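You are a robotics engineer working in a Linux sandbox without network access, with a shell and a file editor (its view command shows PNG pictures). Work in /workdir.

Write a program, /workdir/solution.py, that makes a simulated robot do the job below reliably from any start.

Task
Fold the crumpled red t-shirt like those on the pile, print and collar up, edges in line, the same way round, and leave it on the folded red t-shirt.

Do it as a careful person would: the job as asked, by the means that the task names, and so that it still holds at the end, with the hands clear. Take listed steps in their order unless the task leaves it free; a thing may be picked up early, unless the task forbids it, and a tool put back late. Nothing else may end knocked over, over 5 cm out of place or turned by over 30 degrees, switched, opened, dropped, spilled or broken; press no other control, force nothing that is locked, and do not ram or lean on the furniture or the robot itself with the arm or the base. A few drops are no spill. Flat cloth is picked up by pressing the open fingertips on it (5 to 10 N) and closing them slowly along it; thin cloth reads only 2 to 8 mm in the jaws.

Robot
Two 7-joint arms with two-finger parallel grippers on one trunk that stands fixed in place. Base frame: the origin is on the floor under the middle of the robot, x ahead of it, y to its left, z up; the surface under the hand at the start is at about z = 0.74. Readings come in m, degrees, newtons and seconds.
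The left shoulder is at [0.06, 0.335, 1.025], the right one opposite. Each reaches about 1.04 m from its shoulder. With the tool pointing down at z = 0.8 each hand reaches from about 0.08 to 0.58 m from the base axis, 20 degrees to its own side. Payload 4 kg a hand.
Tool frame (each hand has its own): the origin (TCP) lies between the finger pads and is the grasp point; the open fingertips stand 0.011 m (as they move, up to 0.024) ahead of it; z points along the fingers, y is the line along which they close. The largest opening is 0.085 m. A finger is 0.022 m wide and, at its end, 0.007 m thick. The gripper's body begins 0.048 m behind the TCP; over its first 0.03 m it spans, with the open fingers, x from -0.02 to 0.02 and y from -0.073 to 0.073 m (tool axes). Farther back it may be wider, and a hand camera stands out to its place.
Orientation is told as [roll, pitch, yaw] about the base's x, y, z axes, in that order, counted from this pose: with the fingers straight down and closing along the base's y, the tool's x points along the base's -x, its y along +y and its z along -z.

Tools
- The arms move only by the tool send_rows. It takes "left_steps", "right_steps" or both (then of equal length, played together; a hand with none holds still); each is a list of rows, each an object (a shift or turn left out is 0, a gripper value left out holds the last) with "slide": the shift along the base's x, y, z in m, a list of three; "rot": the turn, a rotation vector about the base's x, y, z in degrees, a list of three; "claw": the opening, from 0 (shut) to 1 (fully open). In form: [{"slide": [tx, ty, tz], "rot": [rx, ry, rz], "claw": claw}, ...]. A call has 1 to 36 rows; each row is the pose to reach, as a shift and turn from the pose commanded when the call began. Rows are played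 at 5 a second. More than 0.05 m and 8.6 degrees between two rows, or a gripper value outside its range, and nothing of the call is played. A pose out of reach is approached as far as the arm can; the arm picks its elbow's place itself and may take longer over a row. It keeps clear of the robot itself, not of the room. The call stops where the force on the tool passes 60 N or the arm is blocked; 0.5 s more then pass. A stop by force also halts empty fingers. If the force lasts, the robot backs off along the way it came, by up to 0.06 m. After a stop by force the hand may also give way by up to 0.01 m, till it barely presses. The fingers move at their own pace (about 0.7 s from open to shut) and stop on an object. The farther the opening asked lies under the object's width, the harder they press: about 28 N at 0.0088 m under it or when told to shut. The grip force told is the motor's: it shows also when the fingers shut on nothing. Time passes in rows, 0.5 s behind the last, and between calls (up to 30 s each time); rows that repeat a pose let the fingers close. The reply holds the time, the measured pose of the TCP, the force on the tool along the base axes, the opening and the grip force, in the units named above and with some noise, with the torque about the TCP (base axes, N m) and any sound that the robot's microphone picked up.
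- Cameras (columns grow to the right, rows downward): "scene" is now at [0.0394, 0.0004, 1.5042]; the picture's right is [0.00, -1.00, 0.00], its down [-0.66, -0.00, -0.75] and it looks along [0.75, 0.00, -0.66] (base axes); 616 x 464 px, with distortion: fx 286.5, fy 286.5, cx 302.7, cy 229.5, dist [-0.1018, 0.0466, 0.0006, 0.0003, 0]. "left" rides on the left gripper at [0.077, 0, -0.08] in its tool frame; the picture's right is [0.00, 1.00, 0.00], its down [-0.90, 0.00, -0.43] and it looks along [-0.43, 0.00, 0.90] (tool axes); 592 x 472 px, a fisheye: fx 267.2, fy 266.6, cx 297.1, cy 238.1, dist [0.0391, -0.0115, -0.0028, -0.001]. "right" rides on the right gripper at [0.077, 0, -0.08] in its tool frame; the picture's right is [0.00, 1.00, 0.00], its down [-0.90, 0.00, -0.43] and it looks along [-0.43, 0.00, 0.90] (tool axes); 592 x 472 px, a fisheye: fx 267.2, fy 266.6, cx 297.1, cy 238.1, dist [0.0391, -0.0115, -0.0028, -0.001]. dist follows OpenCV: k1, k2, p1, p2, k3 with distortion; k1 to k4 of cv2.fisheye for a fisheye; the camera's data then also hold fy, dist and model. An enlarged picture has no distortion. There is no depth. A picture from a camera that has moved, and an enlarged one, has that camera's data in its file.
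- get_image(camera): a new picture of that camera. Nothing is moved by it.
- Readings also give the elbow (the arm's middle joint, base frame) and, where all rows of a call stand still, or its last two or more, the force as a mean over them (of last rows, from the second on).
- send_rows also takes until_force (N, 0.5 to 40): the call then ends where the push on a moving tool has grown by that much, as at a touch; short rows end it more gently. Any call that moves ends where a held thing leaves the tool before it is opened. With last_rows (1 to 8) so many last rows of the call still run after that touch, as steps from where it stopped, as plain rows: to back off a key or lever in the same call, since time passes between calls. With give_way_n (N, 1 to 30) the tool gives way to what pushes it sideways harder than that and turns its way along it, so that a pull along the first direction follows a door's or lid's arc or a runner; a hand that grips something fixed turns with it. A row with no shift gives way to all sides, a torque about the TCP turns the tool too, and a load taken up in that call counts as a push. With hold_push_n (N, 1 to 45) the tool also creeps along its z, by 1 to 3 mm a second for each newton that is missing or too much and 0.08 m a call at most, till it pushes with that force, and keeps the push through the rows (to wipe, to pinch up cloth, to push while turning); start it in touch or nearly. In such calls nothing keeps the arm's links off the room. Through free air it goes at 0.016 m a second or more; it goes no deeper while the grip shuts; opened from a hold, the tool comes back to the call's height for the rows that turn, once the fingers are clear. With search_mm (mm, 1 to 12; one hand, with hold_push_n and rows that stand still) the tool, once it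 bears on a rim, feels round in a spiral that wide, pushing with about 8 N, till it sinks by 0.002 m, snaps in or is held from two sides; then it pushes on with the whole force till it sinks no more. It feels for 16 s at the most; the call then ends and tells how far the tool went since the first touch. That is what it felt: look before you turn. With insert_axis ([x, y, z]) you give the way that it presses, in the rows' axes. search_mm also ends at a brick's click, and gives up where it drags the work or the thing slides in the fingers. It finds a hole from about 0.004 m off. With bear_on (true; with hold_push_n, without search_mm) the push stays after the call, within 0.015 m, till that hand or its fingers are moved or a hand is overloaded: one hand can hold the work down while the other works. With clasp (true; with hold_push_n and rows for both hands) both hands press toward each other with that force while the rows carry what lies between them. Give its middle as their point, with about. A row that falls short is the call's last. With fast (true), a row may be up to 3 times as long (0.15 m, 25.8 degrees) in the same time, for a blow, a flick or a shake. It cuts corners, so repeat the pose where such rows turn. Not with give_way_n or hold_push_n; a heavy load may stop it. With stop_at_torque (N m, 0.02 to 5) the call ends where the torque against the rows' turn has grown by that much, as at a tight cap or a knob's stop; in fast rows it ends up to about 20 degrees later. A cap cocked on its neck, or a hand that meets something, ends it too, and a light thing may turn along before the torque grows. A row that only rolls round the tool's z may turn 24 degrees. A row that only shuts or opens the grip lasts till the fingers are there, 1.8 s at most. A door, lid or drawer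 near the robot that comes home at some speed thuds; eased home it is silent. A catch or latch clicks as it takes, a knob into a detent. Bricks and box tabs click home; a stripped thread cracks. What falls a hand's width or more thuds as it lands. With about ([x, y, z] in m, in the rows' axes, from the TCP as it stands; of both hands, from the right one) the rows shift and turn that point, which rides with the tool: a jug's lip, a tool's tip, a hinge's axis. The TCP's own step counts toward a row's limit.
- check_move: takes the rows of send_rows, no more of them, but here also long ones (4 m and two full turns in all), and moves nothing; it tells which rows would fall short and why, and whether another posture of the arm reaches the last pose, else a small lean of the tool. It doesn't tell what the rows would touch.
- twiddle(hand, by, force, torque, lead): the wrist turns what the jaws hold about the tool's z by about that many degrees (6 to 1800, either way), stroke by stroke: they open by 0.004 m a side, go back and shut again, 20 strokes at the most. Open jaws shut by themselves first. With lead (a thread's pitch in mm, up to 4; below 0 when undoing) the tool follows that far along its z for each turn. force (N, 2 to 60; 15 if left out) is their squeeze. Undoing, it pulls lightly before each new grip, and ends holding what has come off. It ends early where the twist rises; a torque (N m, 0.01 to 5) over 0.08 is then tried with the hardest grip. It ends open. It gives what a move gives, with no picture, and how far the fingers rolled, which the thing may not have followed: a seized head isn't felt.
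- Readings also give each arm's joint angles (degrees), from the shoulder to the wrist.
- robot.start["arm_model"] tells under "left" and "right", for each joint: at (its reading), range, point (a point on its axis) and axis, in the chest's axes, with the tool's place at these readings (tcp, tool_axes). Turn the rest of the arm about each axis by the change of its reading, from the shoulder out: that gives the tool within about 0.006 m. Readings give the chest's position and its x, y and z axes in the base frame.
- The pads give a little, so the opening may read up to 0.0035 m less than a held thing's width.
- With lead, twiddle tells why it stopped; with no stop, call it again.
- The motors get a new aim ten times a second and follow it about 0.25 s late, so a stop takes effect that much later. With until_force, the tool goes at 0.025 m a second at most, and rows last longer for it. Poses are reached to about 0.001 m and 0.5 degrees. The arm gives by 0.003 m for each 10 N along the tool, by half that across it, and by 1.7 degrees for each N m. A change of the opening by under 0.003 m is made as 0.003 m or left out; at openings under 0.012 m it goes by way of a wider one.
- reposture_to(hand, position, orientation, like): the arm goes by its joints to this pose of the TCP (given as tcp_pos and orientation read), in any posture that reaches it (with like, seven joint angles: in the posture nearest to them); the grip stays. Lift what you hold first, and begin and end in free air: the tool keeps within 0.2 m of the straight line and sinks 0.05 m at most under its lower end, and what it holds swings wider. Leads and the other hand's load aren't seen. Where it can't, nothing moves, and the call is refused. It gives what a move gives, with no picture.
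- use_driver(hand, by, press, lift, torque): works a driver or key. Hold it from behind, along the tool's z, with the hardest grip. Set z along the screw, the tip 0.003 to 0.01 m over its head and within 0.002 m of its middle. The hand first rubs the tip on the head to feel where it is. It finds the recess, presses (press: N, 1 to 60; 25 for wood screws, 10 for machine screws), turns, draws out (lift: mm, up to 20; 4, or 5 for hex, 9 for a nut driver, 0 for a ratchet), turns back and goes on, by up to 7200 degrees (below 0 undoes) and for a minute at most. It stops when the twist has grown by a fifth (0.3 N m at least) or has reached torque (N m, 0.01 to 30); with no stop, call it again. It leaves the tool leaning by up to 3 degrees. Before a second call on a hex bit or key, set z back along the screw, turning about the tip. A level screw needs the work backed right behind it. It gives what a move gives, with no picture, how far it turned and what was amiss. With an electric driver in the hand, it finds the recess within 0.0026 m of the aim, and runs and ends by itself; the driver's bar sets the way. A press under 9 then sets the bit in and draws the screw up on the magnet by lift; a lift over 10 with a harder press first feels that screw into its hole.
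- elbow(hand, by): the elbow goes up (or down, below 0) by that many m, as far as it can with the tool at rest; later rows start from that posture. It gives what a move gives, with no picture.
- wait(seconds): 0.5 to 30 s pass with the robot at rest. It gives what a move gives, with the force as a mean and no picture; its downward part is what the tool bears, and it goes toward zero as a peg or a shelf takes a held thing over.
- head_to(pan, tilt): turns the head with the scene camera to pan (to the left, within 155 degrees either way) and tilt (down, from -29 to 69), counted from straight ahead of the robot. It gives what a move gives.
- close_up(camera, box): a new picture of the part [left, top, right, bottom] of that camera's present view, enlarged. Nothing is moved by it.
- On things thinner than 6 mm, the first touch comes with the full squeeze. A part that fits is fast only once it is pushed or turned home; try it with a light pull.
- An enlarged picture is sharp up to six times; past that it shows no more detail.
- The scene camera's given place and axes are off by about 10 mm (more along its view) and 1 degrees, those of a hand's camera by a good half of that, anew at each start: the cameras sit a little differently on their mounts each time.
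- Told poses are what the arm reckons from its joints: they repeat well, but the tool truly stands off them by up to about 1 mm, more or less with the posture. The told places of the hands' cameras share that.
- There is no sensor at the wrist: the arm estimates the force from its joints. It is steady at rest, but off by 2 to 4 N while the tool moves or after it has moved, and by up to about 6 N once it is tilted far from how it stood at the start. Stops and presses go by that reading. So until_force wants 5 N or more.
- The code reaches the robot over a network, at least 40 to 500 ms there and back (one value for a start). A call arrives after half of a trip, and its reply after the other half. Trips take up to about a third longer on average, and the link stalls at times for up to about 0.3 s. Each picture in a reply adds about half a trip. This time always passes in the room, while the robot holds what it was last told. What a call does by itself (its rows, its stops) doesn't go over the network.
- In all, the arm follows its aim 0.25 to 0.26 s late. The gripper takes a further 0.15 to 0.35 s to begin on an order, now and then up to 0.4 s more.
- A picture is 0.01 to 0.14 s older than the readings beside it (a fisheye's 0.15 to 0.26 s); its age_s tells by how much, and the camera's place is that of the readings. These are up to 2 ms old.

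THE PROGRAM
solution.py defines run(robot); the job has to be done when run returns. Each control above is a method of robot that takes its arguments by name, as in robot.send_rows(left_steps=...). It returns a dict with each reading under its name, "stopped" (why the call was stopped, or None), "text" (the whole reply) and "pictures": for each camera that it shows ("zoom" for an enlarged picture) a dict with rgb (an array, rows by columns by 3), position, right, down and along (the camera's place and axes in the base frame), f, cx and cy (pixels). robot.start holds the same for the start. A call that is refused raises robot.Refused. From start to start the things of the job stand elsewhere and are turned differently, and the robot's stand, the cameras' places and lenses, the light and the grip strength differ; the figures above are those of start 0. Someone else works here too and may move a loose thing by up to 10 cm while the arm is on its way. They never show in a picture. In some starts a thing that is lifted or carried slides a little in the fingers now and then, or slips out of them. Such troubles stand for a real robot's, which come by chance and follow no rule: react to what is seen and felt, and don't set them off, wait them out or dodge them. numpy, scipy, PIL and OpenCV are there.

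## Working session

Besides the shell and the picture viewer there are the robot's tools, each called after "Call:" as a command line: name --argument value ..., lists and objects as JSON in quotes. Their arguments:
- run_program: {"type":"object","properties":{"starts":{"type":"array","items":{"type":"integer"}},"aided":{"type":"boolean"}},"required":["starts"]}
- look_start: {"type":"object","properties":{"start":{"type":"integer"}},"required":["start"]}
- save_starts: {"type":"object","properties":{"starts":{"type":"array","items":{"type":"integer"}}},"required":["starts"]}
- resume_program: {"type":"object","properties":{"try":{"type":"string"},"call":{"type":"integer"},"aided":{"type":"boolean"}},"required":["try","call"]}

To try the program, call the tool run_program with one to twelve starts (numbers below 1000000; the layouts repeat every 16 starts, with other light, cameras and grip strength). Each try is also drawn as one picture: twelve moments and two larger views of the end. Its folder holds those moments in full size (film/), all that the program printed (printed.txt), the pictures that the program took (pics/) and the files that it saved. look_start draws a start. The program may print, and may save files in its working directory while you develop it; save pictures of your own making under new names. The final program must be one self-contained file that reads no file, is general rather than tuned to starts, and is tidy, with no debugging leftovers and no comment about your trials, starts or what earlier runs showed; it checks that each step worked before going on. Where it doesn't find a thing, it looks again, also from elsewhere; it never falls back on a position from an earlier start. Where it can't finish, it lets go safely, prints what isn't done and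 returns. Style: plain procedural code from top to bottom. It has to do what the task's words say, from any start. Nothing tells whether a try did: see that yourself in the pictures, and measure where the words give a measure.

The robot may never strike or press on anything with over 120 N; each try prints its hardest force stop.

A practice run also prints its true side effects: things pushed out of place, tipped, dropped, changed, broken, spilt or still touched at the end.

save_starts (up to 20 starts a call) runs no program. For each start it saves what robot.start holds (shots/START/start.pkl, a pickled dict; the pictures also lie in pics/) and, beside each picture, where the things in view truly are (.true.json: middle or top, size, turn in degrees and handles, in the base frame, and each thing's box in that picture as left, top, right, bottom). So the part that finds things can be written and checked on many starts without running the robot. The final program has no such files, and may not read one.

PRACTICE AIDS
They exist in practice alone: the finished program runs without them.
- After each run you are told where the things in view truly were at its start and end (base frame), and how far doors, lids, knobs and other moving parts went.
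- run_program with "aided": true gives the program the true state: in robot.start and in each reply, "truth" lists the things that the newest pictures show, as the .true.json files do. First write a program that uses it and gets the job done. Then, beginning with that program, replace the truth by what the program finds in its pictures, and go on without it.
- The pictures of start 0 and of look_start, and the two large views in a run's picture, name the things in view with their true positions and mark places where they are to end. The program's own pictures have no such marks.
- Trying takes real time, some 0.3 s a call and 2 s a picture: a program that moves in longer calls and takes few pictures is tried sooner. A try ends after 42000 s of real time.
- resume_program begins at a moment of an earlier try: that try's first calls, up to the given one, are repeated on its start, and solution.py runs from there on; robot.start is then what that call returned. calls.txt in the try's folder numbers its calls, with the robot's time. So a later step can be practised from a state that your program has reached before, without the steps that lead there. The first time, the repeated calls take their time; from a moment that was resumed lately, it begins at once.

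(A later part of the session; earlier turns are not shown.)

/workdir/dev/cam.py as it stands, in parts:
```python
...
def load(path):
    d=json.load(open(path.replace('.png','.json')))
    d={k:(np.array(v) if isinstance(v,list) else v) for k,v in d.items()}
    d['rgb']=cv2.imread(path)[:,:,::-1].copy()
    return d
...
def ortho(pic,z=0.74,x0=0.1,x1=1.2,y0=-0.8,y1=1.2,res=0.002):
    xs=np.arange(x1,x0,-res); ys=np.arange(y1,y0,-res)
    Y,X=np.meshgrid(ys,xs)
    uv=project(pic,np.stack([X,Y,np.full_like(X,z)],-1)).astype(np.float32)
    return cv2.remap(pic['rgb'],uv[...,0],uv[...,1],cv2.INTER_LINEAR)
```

View /workdir/runs/013_start6/film.png

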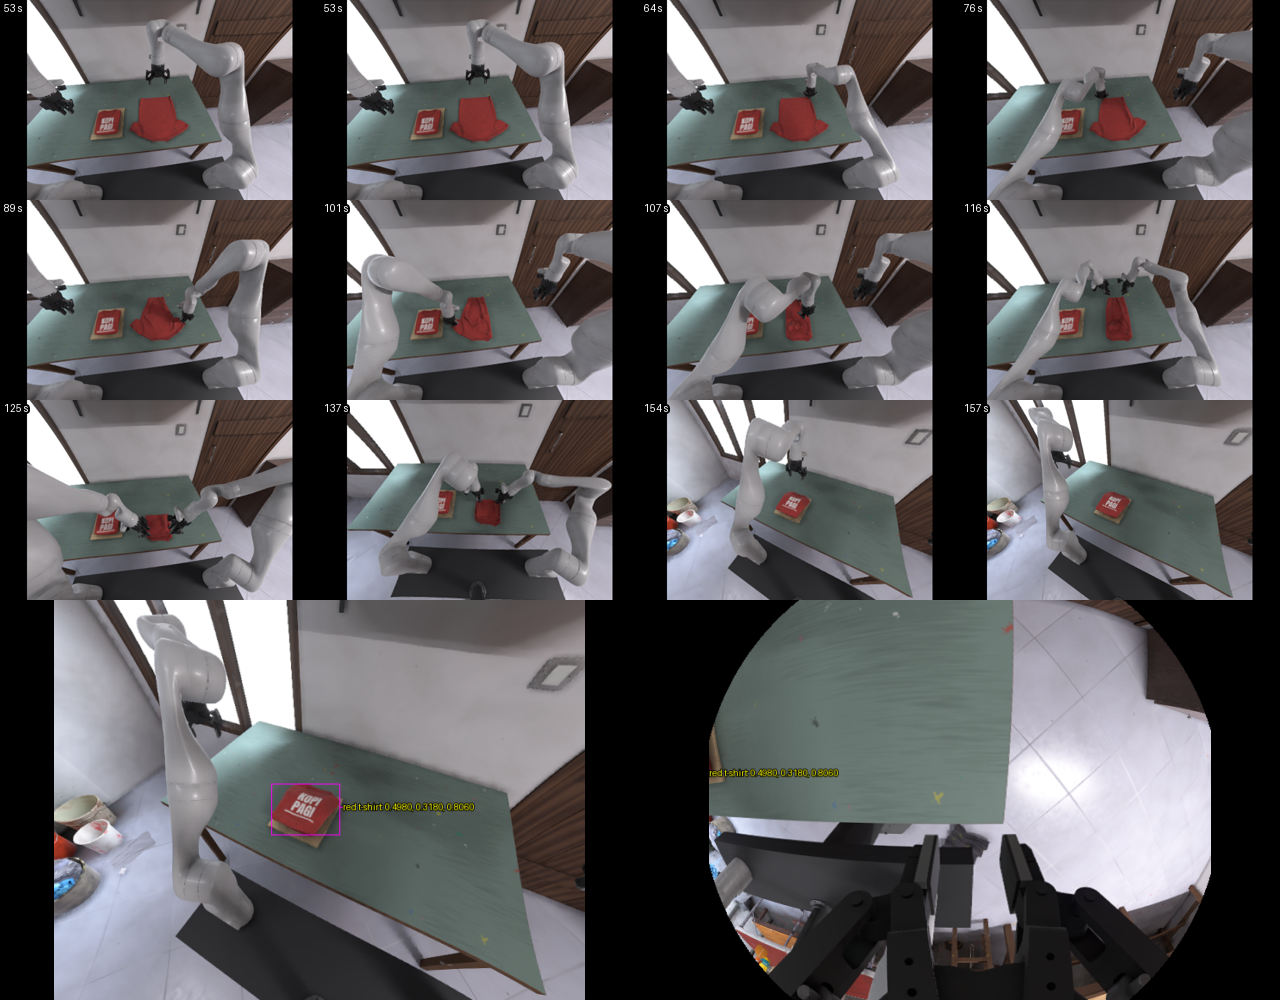

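```bash
cd /workdir/runs/013_start6; cat log.txt | cut -c1-220; ls pics; cat calls.txt
```

```text
   truth scene own [[0.745, 0.055, 0.742], [0.737, -0.232, 0.742], [0.413, -0.296, 0.752], [0.42, 0.132, 0.753]] neck [0.324, -0.068, 0.742] open 0.93 top 0.768
[look] t=54.8 real=2 stop=
     r 0.519 -0.105 0.280 80 -0 -0 F=[0.7, 1.7, -1.0] w=0.0851 g=0 q=[-4, 43, -68, 67, 39, 92, 25]
     l 0.421 0.440 0.280 -0 -0 0 F=[-1.6, -1.0, 1.5] w=0.0356 g=0 q=[0, 10, 21, 96, -3, 74, 21]
   truth right own [[0.745, 0.055, 0.742], [0.737, -0.232, 0.742], [0.413, -0.296, 0.752], [0.42, 0.132, 0.753]] neck [0.324, -0.068, 0.742] open 0.93 top 0.768
[look] t=56.8 real=4 stop=
     r 0.549 0.006 0.280 -0 -0 0 F=[-2.1, 1.2, -2.2] w=0.0851 g=0 q=[32, 42, -5, 45, 3, 92, -36]
     l 0.420 0.440 0.280 0 -0 0 F=[-0.8, -0.7, 1.1] w=0.0356 g=0 q=[0, 10, 21, 96, -3, 74, 21]
   truth right own [[0.745, 0.055, 0.742], [0.737, -0.232, 0.742], [0.413, -0.296, 0.752], [0.42, 0.132, 0.753]] neck [0.324, -0.068, 0.742] open 0.93 top 0.768
[look] t=58.8 real=5 stop=
     r 0.550 -0.153 0.279 -0 -0 0 F=[-0.6, 0.4, -0.9] w=0.0851 g=0 q=[16, 30, -4, 66, 2, 83, -21]
     l 0.420 0.440 0.280 0 -0 0 F=[-0.8, -0.2, 1.3] w=0.0356 g=0 q=[0, 10, 21, 96, -3, 74, 21]
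   truth right own [[0.745, 0.055, 0.742], [0.737, -0.232, 0.742], [0.413, -0.296, 0.752], [0.42, 0.132, 0.753]] neck [0.324, -0.068, 0.742] open 0.93 top 0.768
fix [-0.0058 -0.001   0.0049 -0.003  -0.0025 -0.0075]
frame [ 0.74626809 -0.08384525] [-0.99913645  0.04154945] neck [ 0.32692834 -0.06640685]
[above] t=61.6 real=8 stop=
     r 0.716 -0.225 0.060 -2 -0 -0 F=[-2.0, 1.2, -1.8] w=0.0261 g=0 q=[8, 60, -2, 47, 2, 72, -12]
[pinch] t=64.2 real=25 stop=
     r 0.716 -0.212 0.003 -3 -0 -0 F=[-1.6, -0.6, -1.7] w=0.0036 g=20 q=[9, 64, -2, 49, 2, 65, -13]
[flip] t=68.1 real=51 stop=
     r 0.720 -0.100 0.090 -2 2 1 F=[-1.2, -0.5, -2.8] w=0.0257 g=0 q=[18, 63, -1, 34, 1, 79, -22]
[look] t=69.7 real=54 stop=
     r 0.567 -0.076 0.281 0 -0 0 F=[-0.2, 1.3, -2.5] w=0.0851 g=0 q=[25, 36, -2, 54, 1, 88, -27]
     l 0.420 0.440 0.280 -0 -0 0 F=[-0.8, 0.5, 0.8] w=0.0356 g=0 q=[0, 10, 21, 96, -3, 74, 21]
   truth right own [[0.745, 0.055, 0.742], [0.735, -0.117, 0.76], [0.446, -0.289, 0.752], [0.42, 0.132, 0.753]] neck [0.326, -0.072, 0.742] open 0.83 top 0.769
[park] t=71.4 real=55 stop=
     r 0.419 -0.440 0.280 0 0 1 F=[-1.5, 0.9, -1.1] w=0.0360 g=0 q=[-12, 9, 6, 96, -1, 74, 19]
[above] t=73.4 real=57 stop=
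     l 0.727 0.059 0.062 -2 6 0 F=[-1.3, -2.0, 1.3] w=0.0264 g=0 q=[27, 65, 14, 37, -11, 73, -16]
[pinch] t=75.9 real=71 stop=
     l 0.727 0.046 0.004 -2 6 -0 F=[0.2, 0.7, 1.5] w=0.0033 g=5 q=[28, 69, 14, 39, -11, 66, -17]
[flip] t=80.7 real=102 stop=
     l 0.722 -0.067 0.092 -2 12 -7 F=[-2.5, -1.1, 0.9] w=0.0261 g=0 q=[34, 64, 12, 34, -12, 67, -24]
[look] t=83.2 real=103 stop=
     r 0.567 -0.077 0.280 -0 -0 0 F=[-0.8, -0.2, -2.1] w=0.0851 g=0 q=[24, 36, -3, 54, 2, 88, -27]
     l 0.420 0.439 0.281 0 0 0 F=[-1.6, -1.2, 1.9] w=0.0360 g=0 q=[-1, 9, 18, 96, -3, 74, 20]
   truth right own [[0.737, -0.044, 0.761], [0.735, -0.117, 0.761], [0.446, -0.289, 0.752], [0.45, 0.132, 0.755]] neck [0.33, -0.069, 0.745] open 0.75 top 0.772
cuff [ 0.44009121 -0.29156196] [ 0.45674628 -0.29577027]
[above] t=85.7 real=106 stop=
     r 0.455 -0.289 0.060 25 0 0 F=[-1.2, 0.3, -1.9] w=0.0297 g=0 q=[0, 30, -8, 113, 6, 36, 12]
[pinch] t=89.0 real=134 stop=
     r 0.448 -0.276 0.003 25 -0 0 F=[-0.7, 1.7, -1.2] w=0.0033 g=9 q=[3, 37, -6, 116, 8, 26, 9]
[flip] t=94.2 real=175 stop=
     r 0.460 -0.016 0.094 -30 0 0 F=[-1.4, 0.7, -3.0] w=0.0251 g=0 q=[44, 37, 9, 89, -7, 52, -61]
[look] t=95.7 real=176 stop=
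     r 0.567 -0.076 0.280 -0 0 0 F=[-1.7, 0.6, -1.5] w=0.0848 g=0 q=[27, 36, 3, 54, -2, 88, -25]
     l 0.420 0.439 0.281 0 0 0 F=[-2.2, 0.2, 0.8] w=0.0360 g=0 q=[-1, 9, 18, 96, -3, 74, 20]
   truth right own [[0.737, -0.044, 0.761], [0.726, -0.089, 0.757], [0.434, -0.034, 0.757], [0.45, 0.132, 0.755]] neck [0.329, -0.068, 0.742] open 0.64 top 0.772
cuff [0.45584836 0.14411392] [0.4741245  0.14925388]
[park] t=97.4 real=178 stop=
     r 0.419 -0.441 0.280 0 0 0 F=[-1.3, 1.1, 0.1] w=0.0363 g=0 q=[-7, 9, 12, 96, -2, 74, 20]
[above] t=98.7 real=179 stop=
     l 0.471 0.143 0.060 -29 -0 1 F=[0.0, -0.8, -0.2] w=0.0300 g=0 q=[27, 35, 4, 102, -3, 42, 7]
[pinch] t=101.3 real=198 stop=
     l 0.464 0.129 0.004 -30 -0 0 F=[-1.7, -0.8, 0.9] w=0.0026 g=5 q=[28, 41, 3, 105, -3, 33, 6]
[flip] t=106.6 real=244 stop=
     l 0.454 -0.124 0.095 25 0 0 F=[0.0, 0.0, -1.1] w=0.0257 g=0 q=[58, 49, 20, 66, -16, 66, -63]
[look] t=109.9 real=247 stop=
     r 0.567 -0.076 0.280 -0 -0 0 F=[-0.1, 1.5, -2.0] w=0.0851 g=0 q=[27, 36, 1, 54, -1, 88, -26]
     l 0.422 0.439 0.281 -0 0 0 F=[-1.3, -0.1, 0.0] w=0.0356 g=0 q=[11, 10, 34, 96, -6, 74, 24]
   truth right own [[0.725, -0.071, 0.757], [0.726, -0.09, 0.757], [0.433, -0.039, 0.754], [0.414, -0.088, 0.757]] neck [0.328, -0.068, 0.742] open 0.52 top 0.781
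   truth scene own [[0.725, -0.071, 0.757], [0.726, -0.09, 0.757], [0.433, -0.039, 0.754], [0.414, -0.088, 0.757]] neck [0.328, -0.068, 0.742] open 0.52 top 0.781
[look] t=111.7 real=249 stop=
     r 0.563 -0.073 0.280 -0 -0 0 F=[0.7, 1.1, -1.5] w=0.0851 g=0 q=[27, 36, 1, 54, -1, 88, -26]
     l 0.421 0.439 0.281 -0 0 0 F=[-0.3, 0.3, 0.1] w=0.0356 g=0 q=[11, 10, 34, 96, -6, 74, 24]
   truth right own [[0.725, -0.071, 0.757], [0.726, -0.09, 0.757], [0.433, -0.039, 0.754], [0.414, -0.088, 0.757]] neck [0.328, -0.068, 0.742] open 0.52 top 0.781
strip [ 0.53179884 -0.07232962] [-0.99914851  0.04125836] -0.2148296194862049 0.21482973056663365 [(np.float64(0.074), np.float64(-0.082)), (np.float64(0.092), np.float64(-0.092)), (np.float64(0.095), np.float64(-0.097))
[near] t=114.7 real=252 stop=
     l 0.729 0.013 0.126 93 1 -24 F=[-1.4, -1.1, 0.1] w=0.0356 g=0 q=[24, 64, 34, 35, -54, 82, -95]
     r 0.725 -0.180 0.125 88 1 22 F=[-0.3, 0.8, -1.1] w=0.0363 g=0 q=[-15, 71, -71, 44, 44, 80, 62]
[above] t=116.1 real=253 stop=
     l 0.745 -0.026 0.065 92 4 -26 F=[-1.0, -2.8, 1.0] w=0.0304 g=0 q=[25, 69, 32, 35, -56, 73, -93]
     r 0.739 -0.141 0.063 88 1 22 F=[-0.1, 0.6, -1.1] w=0.0304 g=0 q=[-10, 76, -68, 42, 45, 75, 62]
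[pinch] t=118.6 real=275 stop=
     l 0.729 -0.027 0.008 93 1 -24 F=[-0.6, -1.1, 0.8] w=0.0026 g=8 q=[26, 73, 31, 37, -56, 71, -93]
     r 0.724 -0.141 0.007 88 1 22 F=[-0.5, 1.9, -0.6] w=0.0040 g=5 q=[-13, 79, -67, 50, 48, 68, 60]
[half fold] t=125.0 real=337 stop=
     l 0.343 0.002 0.119 88 0 -28 F=[-1.4, -1.6, -1.5] w=0.0300 g=0 q=[50, 22, 25, 125, -64, 38, -61]
     r 0.337 -0.131 0.118 88 -0 28 F=[-0.8, 2.0, -1.2] w=0.0300 g=0 q=[-43, 47, -81, 131, 45, 31, 22]
   truth scene own [[0.358, -0.046, 0.745], [0.354, -0.082, 0.746], [0.433, -0.037, 0.751], [0.412, -0.089, 0.749]] neck [0.328, -0.068, 0.742] open 0.28 top 0.785
[look] t=127.8 real=339 stop=
     r 0.483 -0.068 0.280 -0 -0 0 F=[0.7, 0.0, -1.1] w=0.0851 g=0 q=[18, 28, -22, 71, 10, 81, -40]
     l 0.421 0.440 0.280 -0 0 -0 F=[-0.1, -0.1, 1.4] w=0.0360 g=0 q=[-13, 10, 4, 95, -1, 74, 18]
   truth right own [[0.358, -0.046, 0.745], [0.354, -0.082, 0.746], [0.433, -0.037, 0.751], [0.412, -0.089, 0.749]] neck [0.328, -0.068, 0.742] open 0.28 top 0.785
   truth scene own [[0.358, -0.046, 0.745], [0.354, -0.082, 0.746], [0.433, -0.037, 0.751], [0.412, -0.089, 0.749]] neck [0.328, -0.068, 0.742] open 0.28 top 0.785
packet [ 0.42864358 -0.06704658] [-0.9988556  0.0478277] -0.1124363483151633 0.11243641148257762 0.0993431640673888
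[near] t=132.4 real=343 stop=
     l 0.533 0.037 0.125 87 -1 -12 F=[-1.4, -1.6, 0.8] w=0.0360 g=0 q=[49, 43, 44, 84, -44, 66, -81]
     r 0.526 -0.180 0.126 87 1 28 F=[-1.1, -0.1, -0.9] w=0.0353 g=0 q=[-41, 73, -93, 98, 58, 66, 32]
[above] t=134.4 real=345 stop=
     l 0.532 -0.005 0.061 87 -1 -12 F=[-2.5, -0.3, 0.2] w=0.0469 g=0 q=[51, 50, 40, 84, -49, 60, -82]
     r 0.526 -0.138 0.063 87 1 28 F=[0.4, 1.2, -1.7] w=0.0472 g=0 q=[-35, 77, -86, 101, 66, 59, 26]
[pinch] t=137.5 real=395 stop=
     l 0.533 -0.005 0.009 87 -1 -12 F=[-0.1, -0.5, 6.1] w=0.0073 g=20 q=[49, 54, 37, 85, -52, 54, -78]
     r 0.526 -0.139 0.011 88 1 28 F=[-2.9, -0.2, 7.8] w=0.0069 g=14 q=[-35, 82, -82, 102, 71, 54, 26]
   truth left own [[0.374, -0.04, 0.746], [0.37, -0.08, 0.747], [0.442, -0.036, 0.751], [0.421, -0.089, 0.753]] neck [0.337, -0.066, 0.742] open 0.28 top 0.778
   truth right own [[0.374, -0.04, 0.746], [0.37, -0.08, 0.747], [0.442, -0.036, 0.751], [0.421, -0.089, 0.753]] neck [0.337, -0.066, 0.742] open 0.28 top 0.778
[carry] t=142.6 real=475 stop=
     l 0.653 0.388 0.305 90 0 -12 F=[-3.1, -0.8, -0.7] w=0.0059 g=20 q=[2, 47, 49, 39, -46, 107, -66]
     r 0.652 0.252 0.304 90 13 39 F=[0.0, -1.7, -0.8] w=0.0059 g=14 q=[20, 66, -84, 35, 60, 66, 33]
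   truth scene own [[0.637, 0.37, 0.883], [0.643, 0.276, 0.867], [0.667, 0.32, 0.875], [0.654, 0.32, 0.883]] neck [0.677, 0.319, 0.83] open 0.1 top 1.068
[place] t=147.3 real=551 stop=
     l 0.418 0.388 0.070 90 -0 -12 F=[2.1, -1.7, 3.9] w=0.0063 g=20 q=[15, 36, 50, 117, -46, 55, -26]
     r 0.418 0.251 0.070 90 2 28 F=[0.8, -0.6, 0.5] w=0.0059 g=14 q=[19, 69, -71, 81, 70, 47, -6]
   truth left own [[0.55, 0.374, 0.799], [0.569, 0.259, 0.798], [0.572, 0.308, 0.795], [0.564, 0.319, 0.797]] neck [0.623, 0.309, 0.795] open 0.31 top 0.832
[free] t=151.1 real=589 stop=
     l 0.383 0.388 0.161 90 -1 -12 F=[-0.3, -0.4, -0.2] w=0.0343 g=0 q=[24, 22, 60, 116, -32, 64, -37]
     r 0.383 0.252 0.160 90 1 28 F=[-1.1, 1.7, -0.2] w=0.0340 g=0 q=[19, 62, -77, 80, 64, 55, -7]
[look] t=154.1 real=591 stop=
     l 0.567 0.320 0.261 0 0 0 F=[-1.3, -1.6, 1.3] w=0.0848 g=0 q=[23, 30, 38, 74, -18, 81, 13]
     r 0.420 -0.440 0.280 0 -0 0 F=[0.5, 0.7, -2.1] w=0.0340 g=0 q=[-69, 38, -92, 93, 38, 88, -24]
   truth left own [[0.548, 0.375, 0.799], [0.57, 0.258, 0.797], [0.571, 0.309, 0.795], [0.563, 0.32, 0.797]] neck [0.621, 0.311, 0.795] open 0.34 top 0.827
[] t=156.4 real=593 stop=
     l 0.452 0.698 0.301 30 -0 0 F=[-0.1, -0.3, 1.6] w=0.0848 g=0 q=[-20, 36, 47, 60, -25, 92, 30]
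   truth scene own [[0.548, 0.375, 0.799], [0.57, 0.258, 0.797], [0.571, 0.309, 0.795], [0.563, 0.32, 0.797]] neck [0.621, 0.311, 0.795] open 0.34 top 0.827
032_scene.json
032_scene.png
033_scene.json
033_scene.png
035_right.json
035_right.png
037_right.json
037_right.png
040_right.json
040_right.png
047_right.json
047_right.png
055_right.json
055_right.png
062_right.json
062_right.png
070_right.json
070_right.png
071_scene.json
071_scene.png
073_right.json
073_right.png
080_scene.json
080_scene.png
082_right.json
082_right.png
084_scene.json
084_scene.png
085_zoom.json
085_zoom.png
090_left.json
090_left.png
091_right.json
091_right.png
094_scene.json
094_scene.png
095_zoom.json
095_zoom.png
097_left.json
097_left.png
101_left.json
101_left.png
103_scene.json
103_scene.png
104_zoom.json
104_zoom.png
1 2.7 s send_rows
2 3.5 s send_rows
3 6.5 s send_rows
4 9.8 s send_rows
5 16.4 s send_rows
6 19.2 s send_rows
7 19.3 s get_image
8 19.3 s get_image
9 21.4 s send_rows
10 24.5 s send_rows
11 28.0 s send_rows
12 29.1 s head_to
13 29.1 s get_image
14 35.1 s send_rows
15 37.8 s send_rows
16 37.8 s get_image
17 37.9 s get_image
18 40.1 s send_rows
19 44.6 s send_rows
20 50.5 s send_rows
21 52.8 s send_rows
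22 52.8 s get_image
23 52.9 s get_image
24 53.0 s get_image
25 54.8 s send_rows
26 54.9 s get_image
27 56.8 s send_rows
28 56.8 s get_image
29 58.8 s send_rows
30 58.8 s get_image
31 61.6 s send_rows
32 64.2 s send_rows
33 68.1 s send_rows
34 69.7 s send_rows
35 69.7 s get_image
36 71.4 s send_rows
37 73.4 s send_rows
38 75.9 s send_rows
39 80.7 s send_rows
40 83.2 s send_rows
41 83.2 s get_image
42 85.7 s send_rows
43 89.0 s send_rows
44 94.2 s send_rows
45 95.7 s send_rows
46 95.7 s get_image
47 97.4 s send_rows
48 98.7 s send_rows
49 101.3 s send_rows
50 106.6 s send_rows
51 109.9 s send_rows
52 109.9 s get_image
53 110.0 s get_image
54 111.7 s send_rows
55 111.8 s get_image
56 114.7 s send_rows
57 116.1 s send_rows
58 118.6 s send_rows
59 125.0 s send_rows
60 125.1 s get_image
61 127.8 s send_rows
62 127.8 s get_image
63 129.0 s head_to
64 129.0 s get_image
65 129.1 s close_up
66 132.4 s send_rows
67 134.4 s send_rows
68 137.5 s send_rows
69 137.5 s get_image
70 137.6 s get_image
71 142.6 s send_rows
72 143.9 s head_to
73 144.0 s get_image
74 144.1 s close_up
75 147.3 s send_rows
76 147.3 s get_image
77 151.1 s send_rows
78 154.1 s send_rows
79 154.2 s get_image
80 156.4 s send_rows
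81 156.4 s get_image
82 156.5 s close_up
```

```bash
cd /workdir/dev; cat ov.py cam.py mont.py; cd ../runs/013_start6/pics; python3 -c "
from PIL import Image
names=['070_right','073_right','082_right','085_zoom','090_left','091_right','095_zoom','097_left','101_left','104_zoom']
ims=[Image.open(n+'.png').convert('RGB').resize((560,440)) for n in names[1:]]
M=Image.new('RGB',(1680,1320))
for i,im in enumerate(ims): M.paste(im,((i%3)*560,(i//3)*440))
M.save('/tmp/m.png')"
```

```text
"""ov.py RUN start:idx[,idx] ... : top views at scale around the red blob; grid 5 cm."""
import sys, glob, cv2, numpy as np
from cam import *
def redmask(im):
    im=im.astype(float); return ((im[...,0]>1.5*im[...,1])&(im[...,0]>1.5*im[...,2])&(im[...,0]>50)).astype(np.uint8)
def view(f,size=0.56,W=380,z=0.745,c=None):
    p=load(f)
    if c is None:
        o=ortho(p,z,0.1,1.1,-0.6,0.8,0.004); m=cv2.morphologyEx(redmask(o),cv2.MORPH_OPEN,np.ones((3,3)))
        n,l,st,ce=cv2.connectedComponentsWithStats(m)
        aim=onplane(p,[[p['cx'],p['cy']]],z)[0]
        xy=np.c_[1.1-(st[:,1]+st[:,3]/2)*0.004,0.8-(st[:,0]+st[:,2]/2)*0.004]
        score=np.where(st[:,4]>500,np.linalg.norm(xy-aim[:2],axis=1),9); score[0]=99
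        c=xy[score.argmin()]
    r=size/W
    o=ortho(p,z,c[0]-size/2,c[0]+size/2,c[1]-size/2,c[1]+size/2,r)[:W,:W,::-1]
    g=110/max(np.median(o[...,2][redmask(o[...,::-1])>0]) if redmask(o[...,::-1]).any() else 110,30)*1.4
    o=np.clip(o*g,0,255).astype(np.uint8).copy()
    for x in np.arange(0,1.2,0.05):
        for y in np.arange(-0.6,0.8,0.05):
            cv2.circle(o,(int((c[1]+size/2-y)/r),int((c[0]+size/2-x)/r)),1 if round(x*20)%2 or round(y*20)%2 else 2,(255,255,0),-1)
    cv2.putText(o,f.split('/')[-3][4:]+':'+f.split('/')[-1][:5]+' c=%.2f,%.2f'%tuple(c),(2,12),0,0.42,(0,255,255),1)
    return o
if __name__=='__main__':
    run=sys.argv[1]; size=float(sys.argv[2]); W=int(sys.argv[3]); cols=int(sys.argv[4]); ims=[]
    for a in sys.argv[5:]:
        ss,idx=a.split(':')
        for s in ss.split(','):
            fs=[f for f in sorted(glob.glob(f'../runs/{run}_start{s}/pics/*.png'))[3:] if 'scene' not in f]
            for i in idx.split(','):
                i=int(i)
                ims.append(view(fs[i],size,W,0.80 if 'left' in fs[i] else 0.745) if -len(fs)<=i<len(fs) else np.zeros((W,W,3),np.uint8))
    while len(ims)%cols: ims.append(ims[0]*0)
    cv2.imwrite('/tmp/m.png',np.vstack([np.hstack(ims[i:i+cols]) for i in range(0,len(ims),cols)]))
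import numpy as np, cv2, json
def load(path):
    d=json.load(open(path.replace('.png','.json')))
    d={k:(np.array(v) if isinstance(v,list) else v) for k,v in d.items()}
    d['rgb']=cv2.imread(path)[:,:,::-1].copy()
    return d
def project(pic, P):
    P=np.asarray(P,float)
    d=P-pic['position']
    x,y,z=d@pic['right'],d@pic['down'],d@pic['along']
    z=np.maximum(z,1e-4)
    a,b=x/z,y/z
    k=pic.get('dist')
    if k is not None and pic.get('model')=='fisheye':
        r=np.hypot(a,b)+1e-12; t=np.arctan(r)
        s=t*(1+k[0]*t**2+k[1]*t**4+k[2]*t**6+k[3]*t**8)/r
        a,b=a*s,b*s
    elif k is not None:
        r2=a*a+b*b; s=1+k[0]*r2+k[1]*r2**2+k[4]*r2**3
        a,b=a*s+2*k[2]*a*b+k[3]*(r2+2*a*a), b*s+k[2]*(r2+2*b*b)+2*k[3]*a*b
    return np.stack([pic['cx']+pic['f']*a, pic['cy']+pic.get('fy',pic['f'])*b],-1)
def rays(pic, uv):
    uv=np.asarray(uv,float).reshape(-1,1,2)
    K=np.array([[pic['f'],0,pic['cx']],[0,pic.get('fy',pic['f']),pic['cy']],[0,0,1]])
    k=pic.get('dist')
    if k is None: n=(uv.reshape(-1,2)-[pic['cx'],pic['cy']])/[K[0,0],K[1,1]]
    elif pic.get('model')=='fisheye': n=cv2.fisheye.undistortPoints(uv,K,np.array(k,float)).reshape(-1,2)
    else: n=cv2.undistortPoints(uv,K,np.array(k,float)).reshape(-1,2)
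    d=n[:,:1]*pic['right']+n[:,1:]*pic['down']+pic['along']
    return d/np.linalg.norm(d,axis=1,keepdims=True)
def onplane(pic,uv,z):
    d=rays(pic,uv); t=(z-pic['position'][2])/d[:,2]
    return pic['position']+d*t[:,None]
def ortho(pic,z=0.74,x0=0.1,x1=1.2,y0=-0.8,y1=1.2,res=0.002):
    xs=np.arange(x1,x0,-res); ys=np.arange(y1,y0,-res)
    Y,X=np.meshgrid(ys,xs)
    uv=project(pic,np.stack([X,Y,np.full_like(X,z)],-1)).astype(np.float32)
    return cv2.remap(pic['rgb'],uv[...,0],uv[...,1],cv2.INTER_LINEAR)
import sys, cv2, numpy as np
def mont(files, out='/tmp/m.png', cols=3, w=500):
    ims=[]
    for f in files:
        im=cv2.imread(f) if isinstance(f,str) else f
        h=int(w*0.78)
        s=min(w/im.shape[1],h/im.shape[0])
        im=cv2.resize(im,None,fx=s,fy=s,interpolation=cv2.INTER_AREA if s<1 else cv2.INTER_CUBIC)
        c=np.zeros((h,w,3),np.uint8); c[:im.shape[0],:im.shape[1]]=im[:h,:w]
        if isinstance(f,str): cv2.putText(c,'/'.join(p for p in f.split('/')[-3:] if p!='pics')[:-4],(3,12),0,0.42,(0,255,255),1)
        ims.append(c)
    while len(ims)%cols: ims.append(np.zeros_like(ims[0]))
    cv2.imwrite(out,np.vstack([np.hstack(ims[i:i+cols]) for i in range(0,len(ims),cols)]))
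if __name__=='__main__':
    mont(sys.argv[3:],cols=int(sys.argv[1]),w=int(sys.argv[2]))
```

View /tmp/m.png

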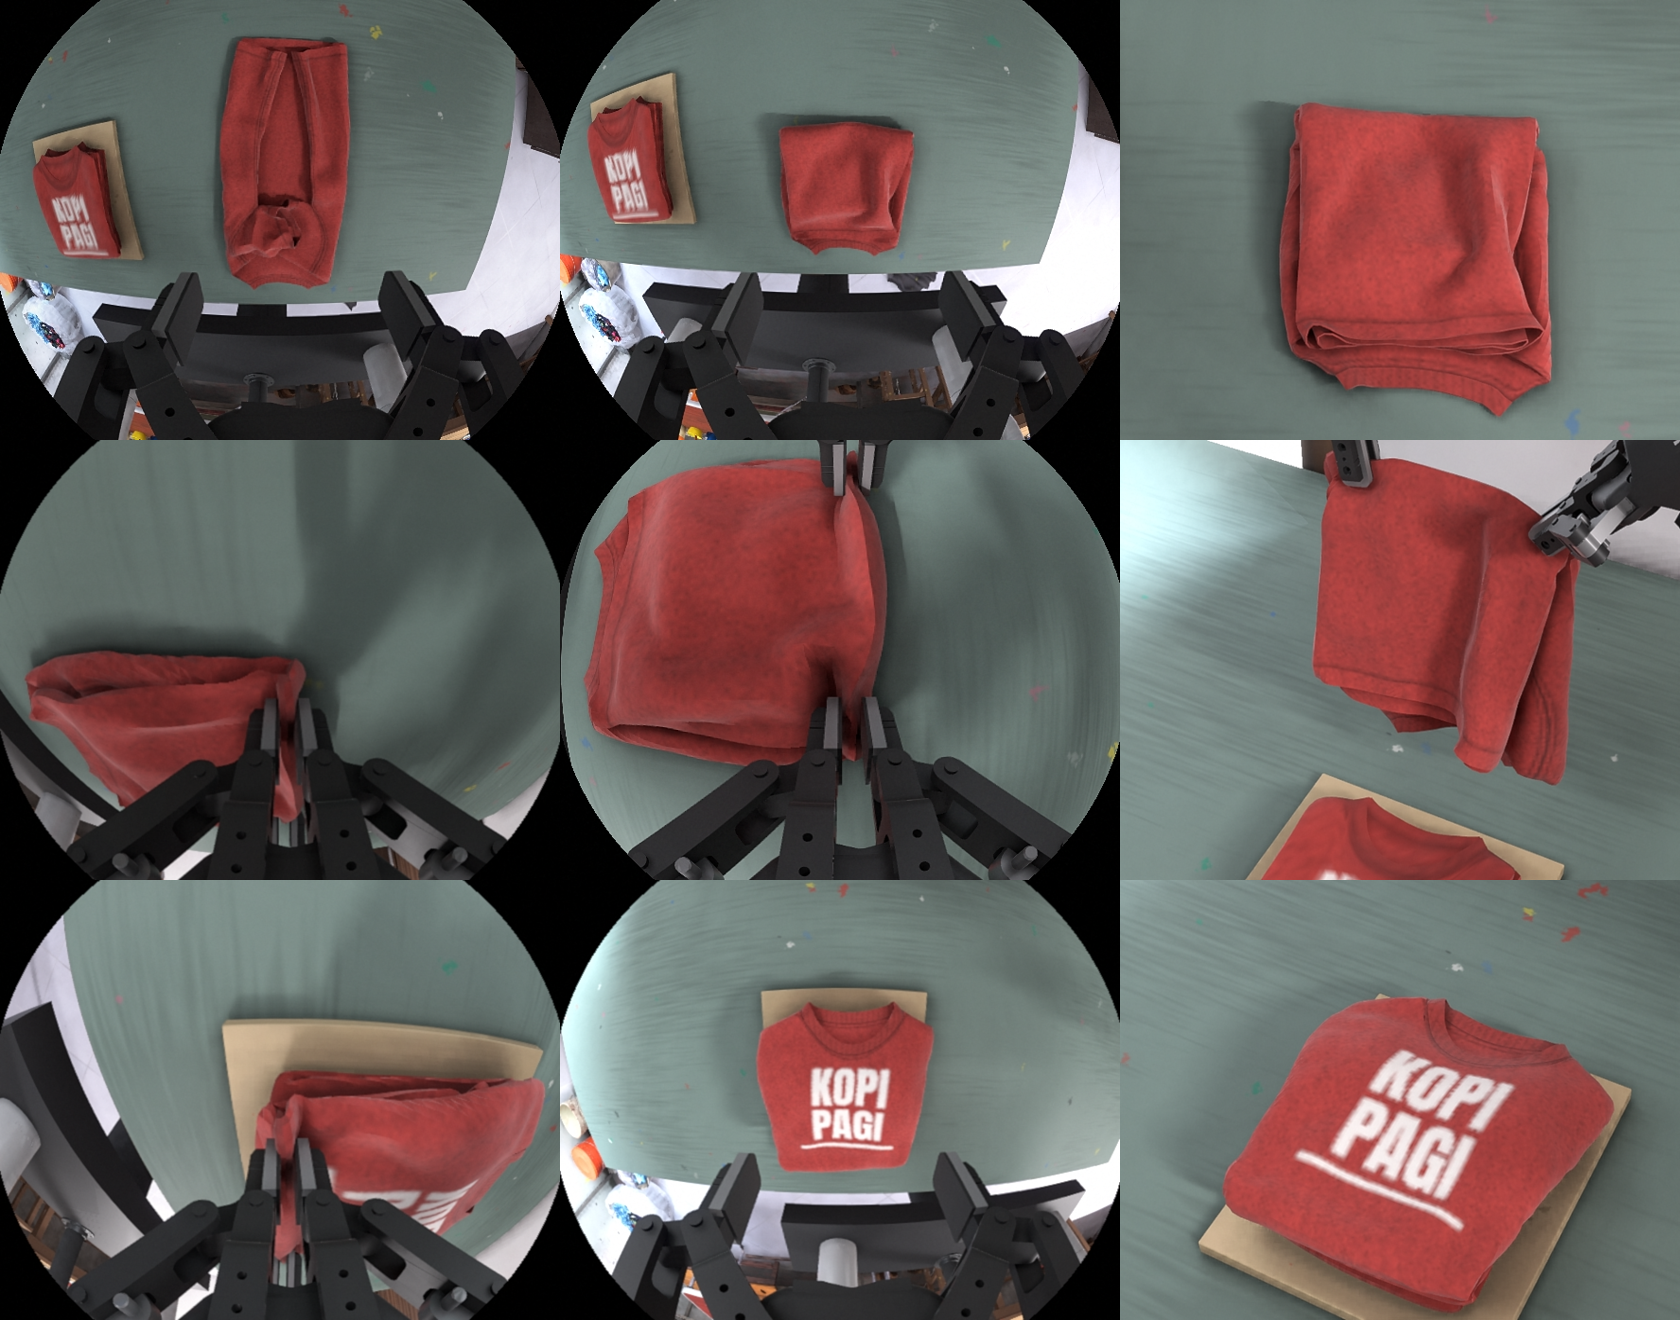

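```bash
cd /workdir/dev; cat > /tmp/a.py <<'EOF'
import sys; sys.path.insert(0,'/workdir/dev')
from cam import *
import cv2
d='/workdir/runs/013_start6/pics/'
p=load(d+'101_left.png')
c=(0.516,0.32); size=0.36; W=720; r=size/W
o=ortho(p,0.81,c[0]-size/2,c[0]+size/2,c[1]-size/2,c[1]+size/2,r)[:W,:W,::-1].copy()
def px(x,y): return int((c[1]+size/2-y)/r),int((c[0]+size/2-x)/r)
cv2.rectangle(o,px(0.511+0.1145,0.316+0.0945),px(0.511-0.1145,0.316-0.0945),(0,255,255),1)
cv2.rectangle(o,px(0.516+0.1145,0.32+0.0945),px(0.516-0.1145,0.32-0.0945),(0,255,0),1)
p=load(d+'073_right.png')
c=(0.53,-0.07); size=0.5; r=size/W
o2=ortho(p,0.75,c[0]-size/2,c[0]+size/2,c[1]-size/2,c[1]+size/2,r)[:W,:W,::-1].copy()
cv2.imwrite('/tmp/m.png',np.hstack([o,o2]))
EOF
python3 /tmp/a.py; grep strip ../runs/013_start6/log.txt; cat ../shots/6/pics/000_scene.true.json | head -c 2500
```

```text
strip [ 0.53179884 -0.07232962] [-0.99914851  0.04125836] -0.2148296194862049 0.21482973056663365 [(np.float64(0.074), np.float64(-0.082)), (np.float64(0.092), np.float64(-0.092)), (np.float64(0.095), np.float64(-0.097)), (np.float64(0.097), np.float64(-0.096)), (np.float64(0.095), np.float64(-0.093))]
{"time_s": 0.0, "things": [{"name": "red pile", "top": [0.516, 0.32, 0.794], "size": [0.18, 0.22], "yaw": -90.0}, {"name": "red t-shirt", "centre": [0.56, -0.315, 0.766], "corners": [[0.44, -0.378, 0.747], [0.651, -0.384, 0.748], [0.631, -0.222, 0.745], [0.507, -0.23, 0.771]], "top_z": 0.813, "own_corners": [[0.547, -0.33, 0.741], [0.613, -0.317, 0.741], [0.654, -0.308, 0.745], [0.468, -0.353, 0.741]], "lies_open": 0.24, "neck": [0.668, -0.353, 0.741], "box": [355, 211, 410, 268]}, {"name": "folded red t-shirt", "centre": [0.511, 0.316, 0.783], "size": [0.189, 0.229, 0.021], "yaw": -89.0, "tilt": 0, "foot_top_z":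 [0.773, 0.794], "box": [177, 223, 238, 278]}, {"name": "folded red t-shirt", "centre": [0.521, 0.32, 0.762], "size": [0.189, 0.229, 0.021], "yaw": -91.0, "tilt": 0, "foot_top_z": [0.75, 0.774], "box": [178, 230, 238, 279]}, {"name": "shirt board", "centre": [0.516, 0.32, 0.746], "size": [0.23, 0.27, 0.012], "yaw": -90.0, "tilt": 0, "foot_top_z": [0.74, 0.752], "box": [167, 222, 247, 289]}]}
```

View /tmp/m.png

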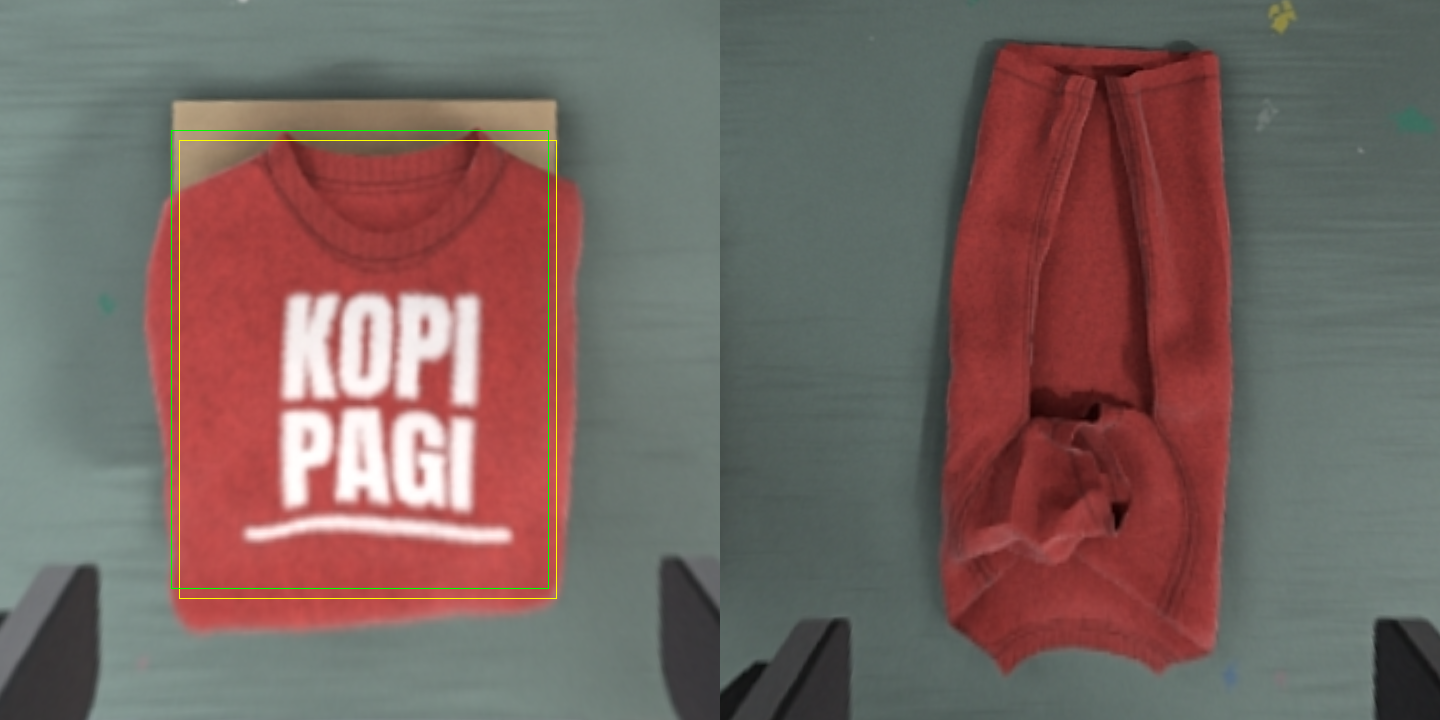

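```bash
cd /workdir/dev; python3 ov.py 013 0.52 520 3 6:0,1,2,3,4,6 ; ls ../runs/013_start6/pics/*.png | grep -v scene | head -20
```

```text
../runs/013_start6/pics/035_right.png
../runs/013_start6/pics/037_right.png
../runs/013_start6/pics/040_right.png
../runs/013_start6/pics/047_right.png
../runs/013_start6/pics/055_right.png
../runs/013_start6/pics/062_right.png
../runs/013_start6/pics/070_right.png
../runs/013_start6/pics/073_right.png
../runs/013_start6/pics/082_right.png
../runs/013_start6/pics/085_zoom.png
../runs/013_start6/pics/090_left.png
../runs/013_start6/pics/091_right.png
../runs/013_start6/pics/095_zoom.png
../runs/013_start6/pics/097_left.png
../runs/013_start6/pics/101_left.png
../runs/013_start6/pics/104_zoom.png
```

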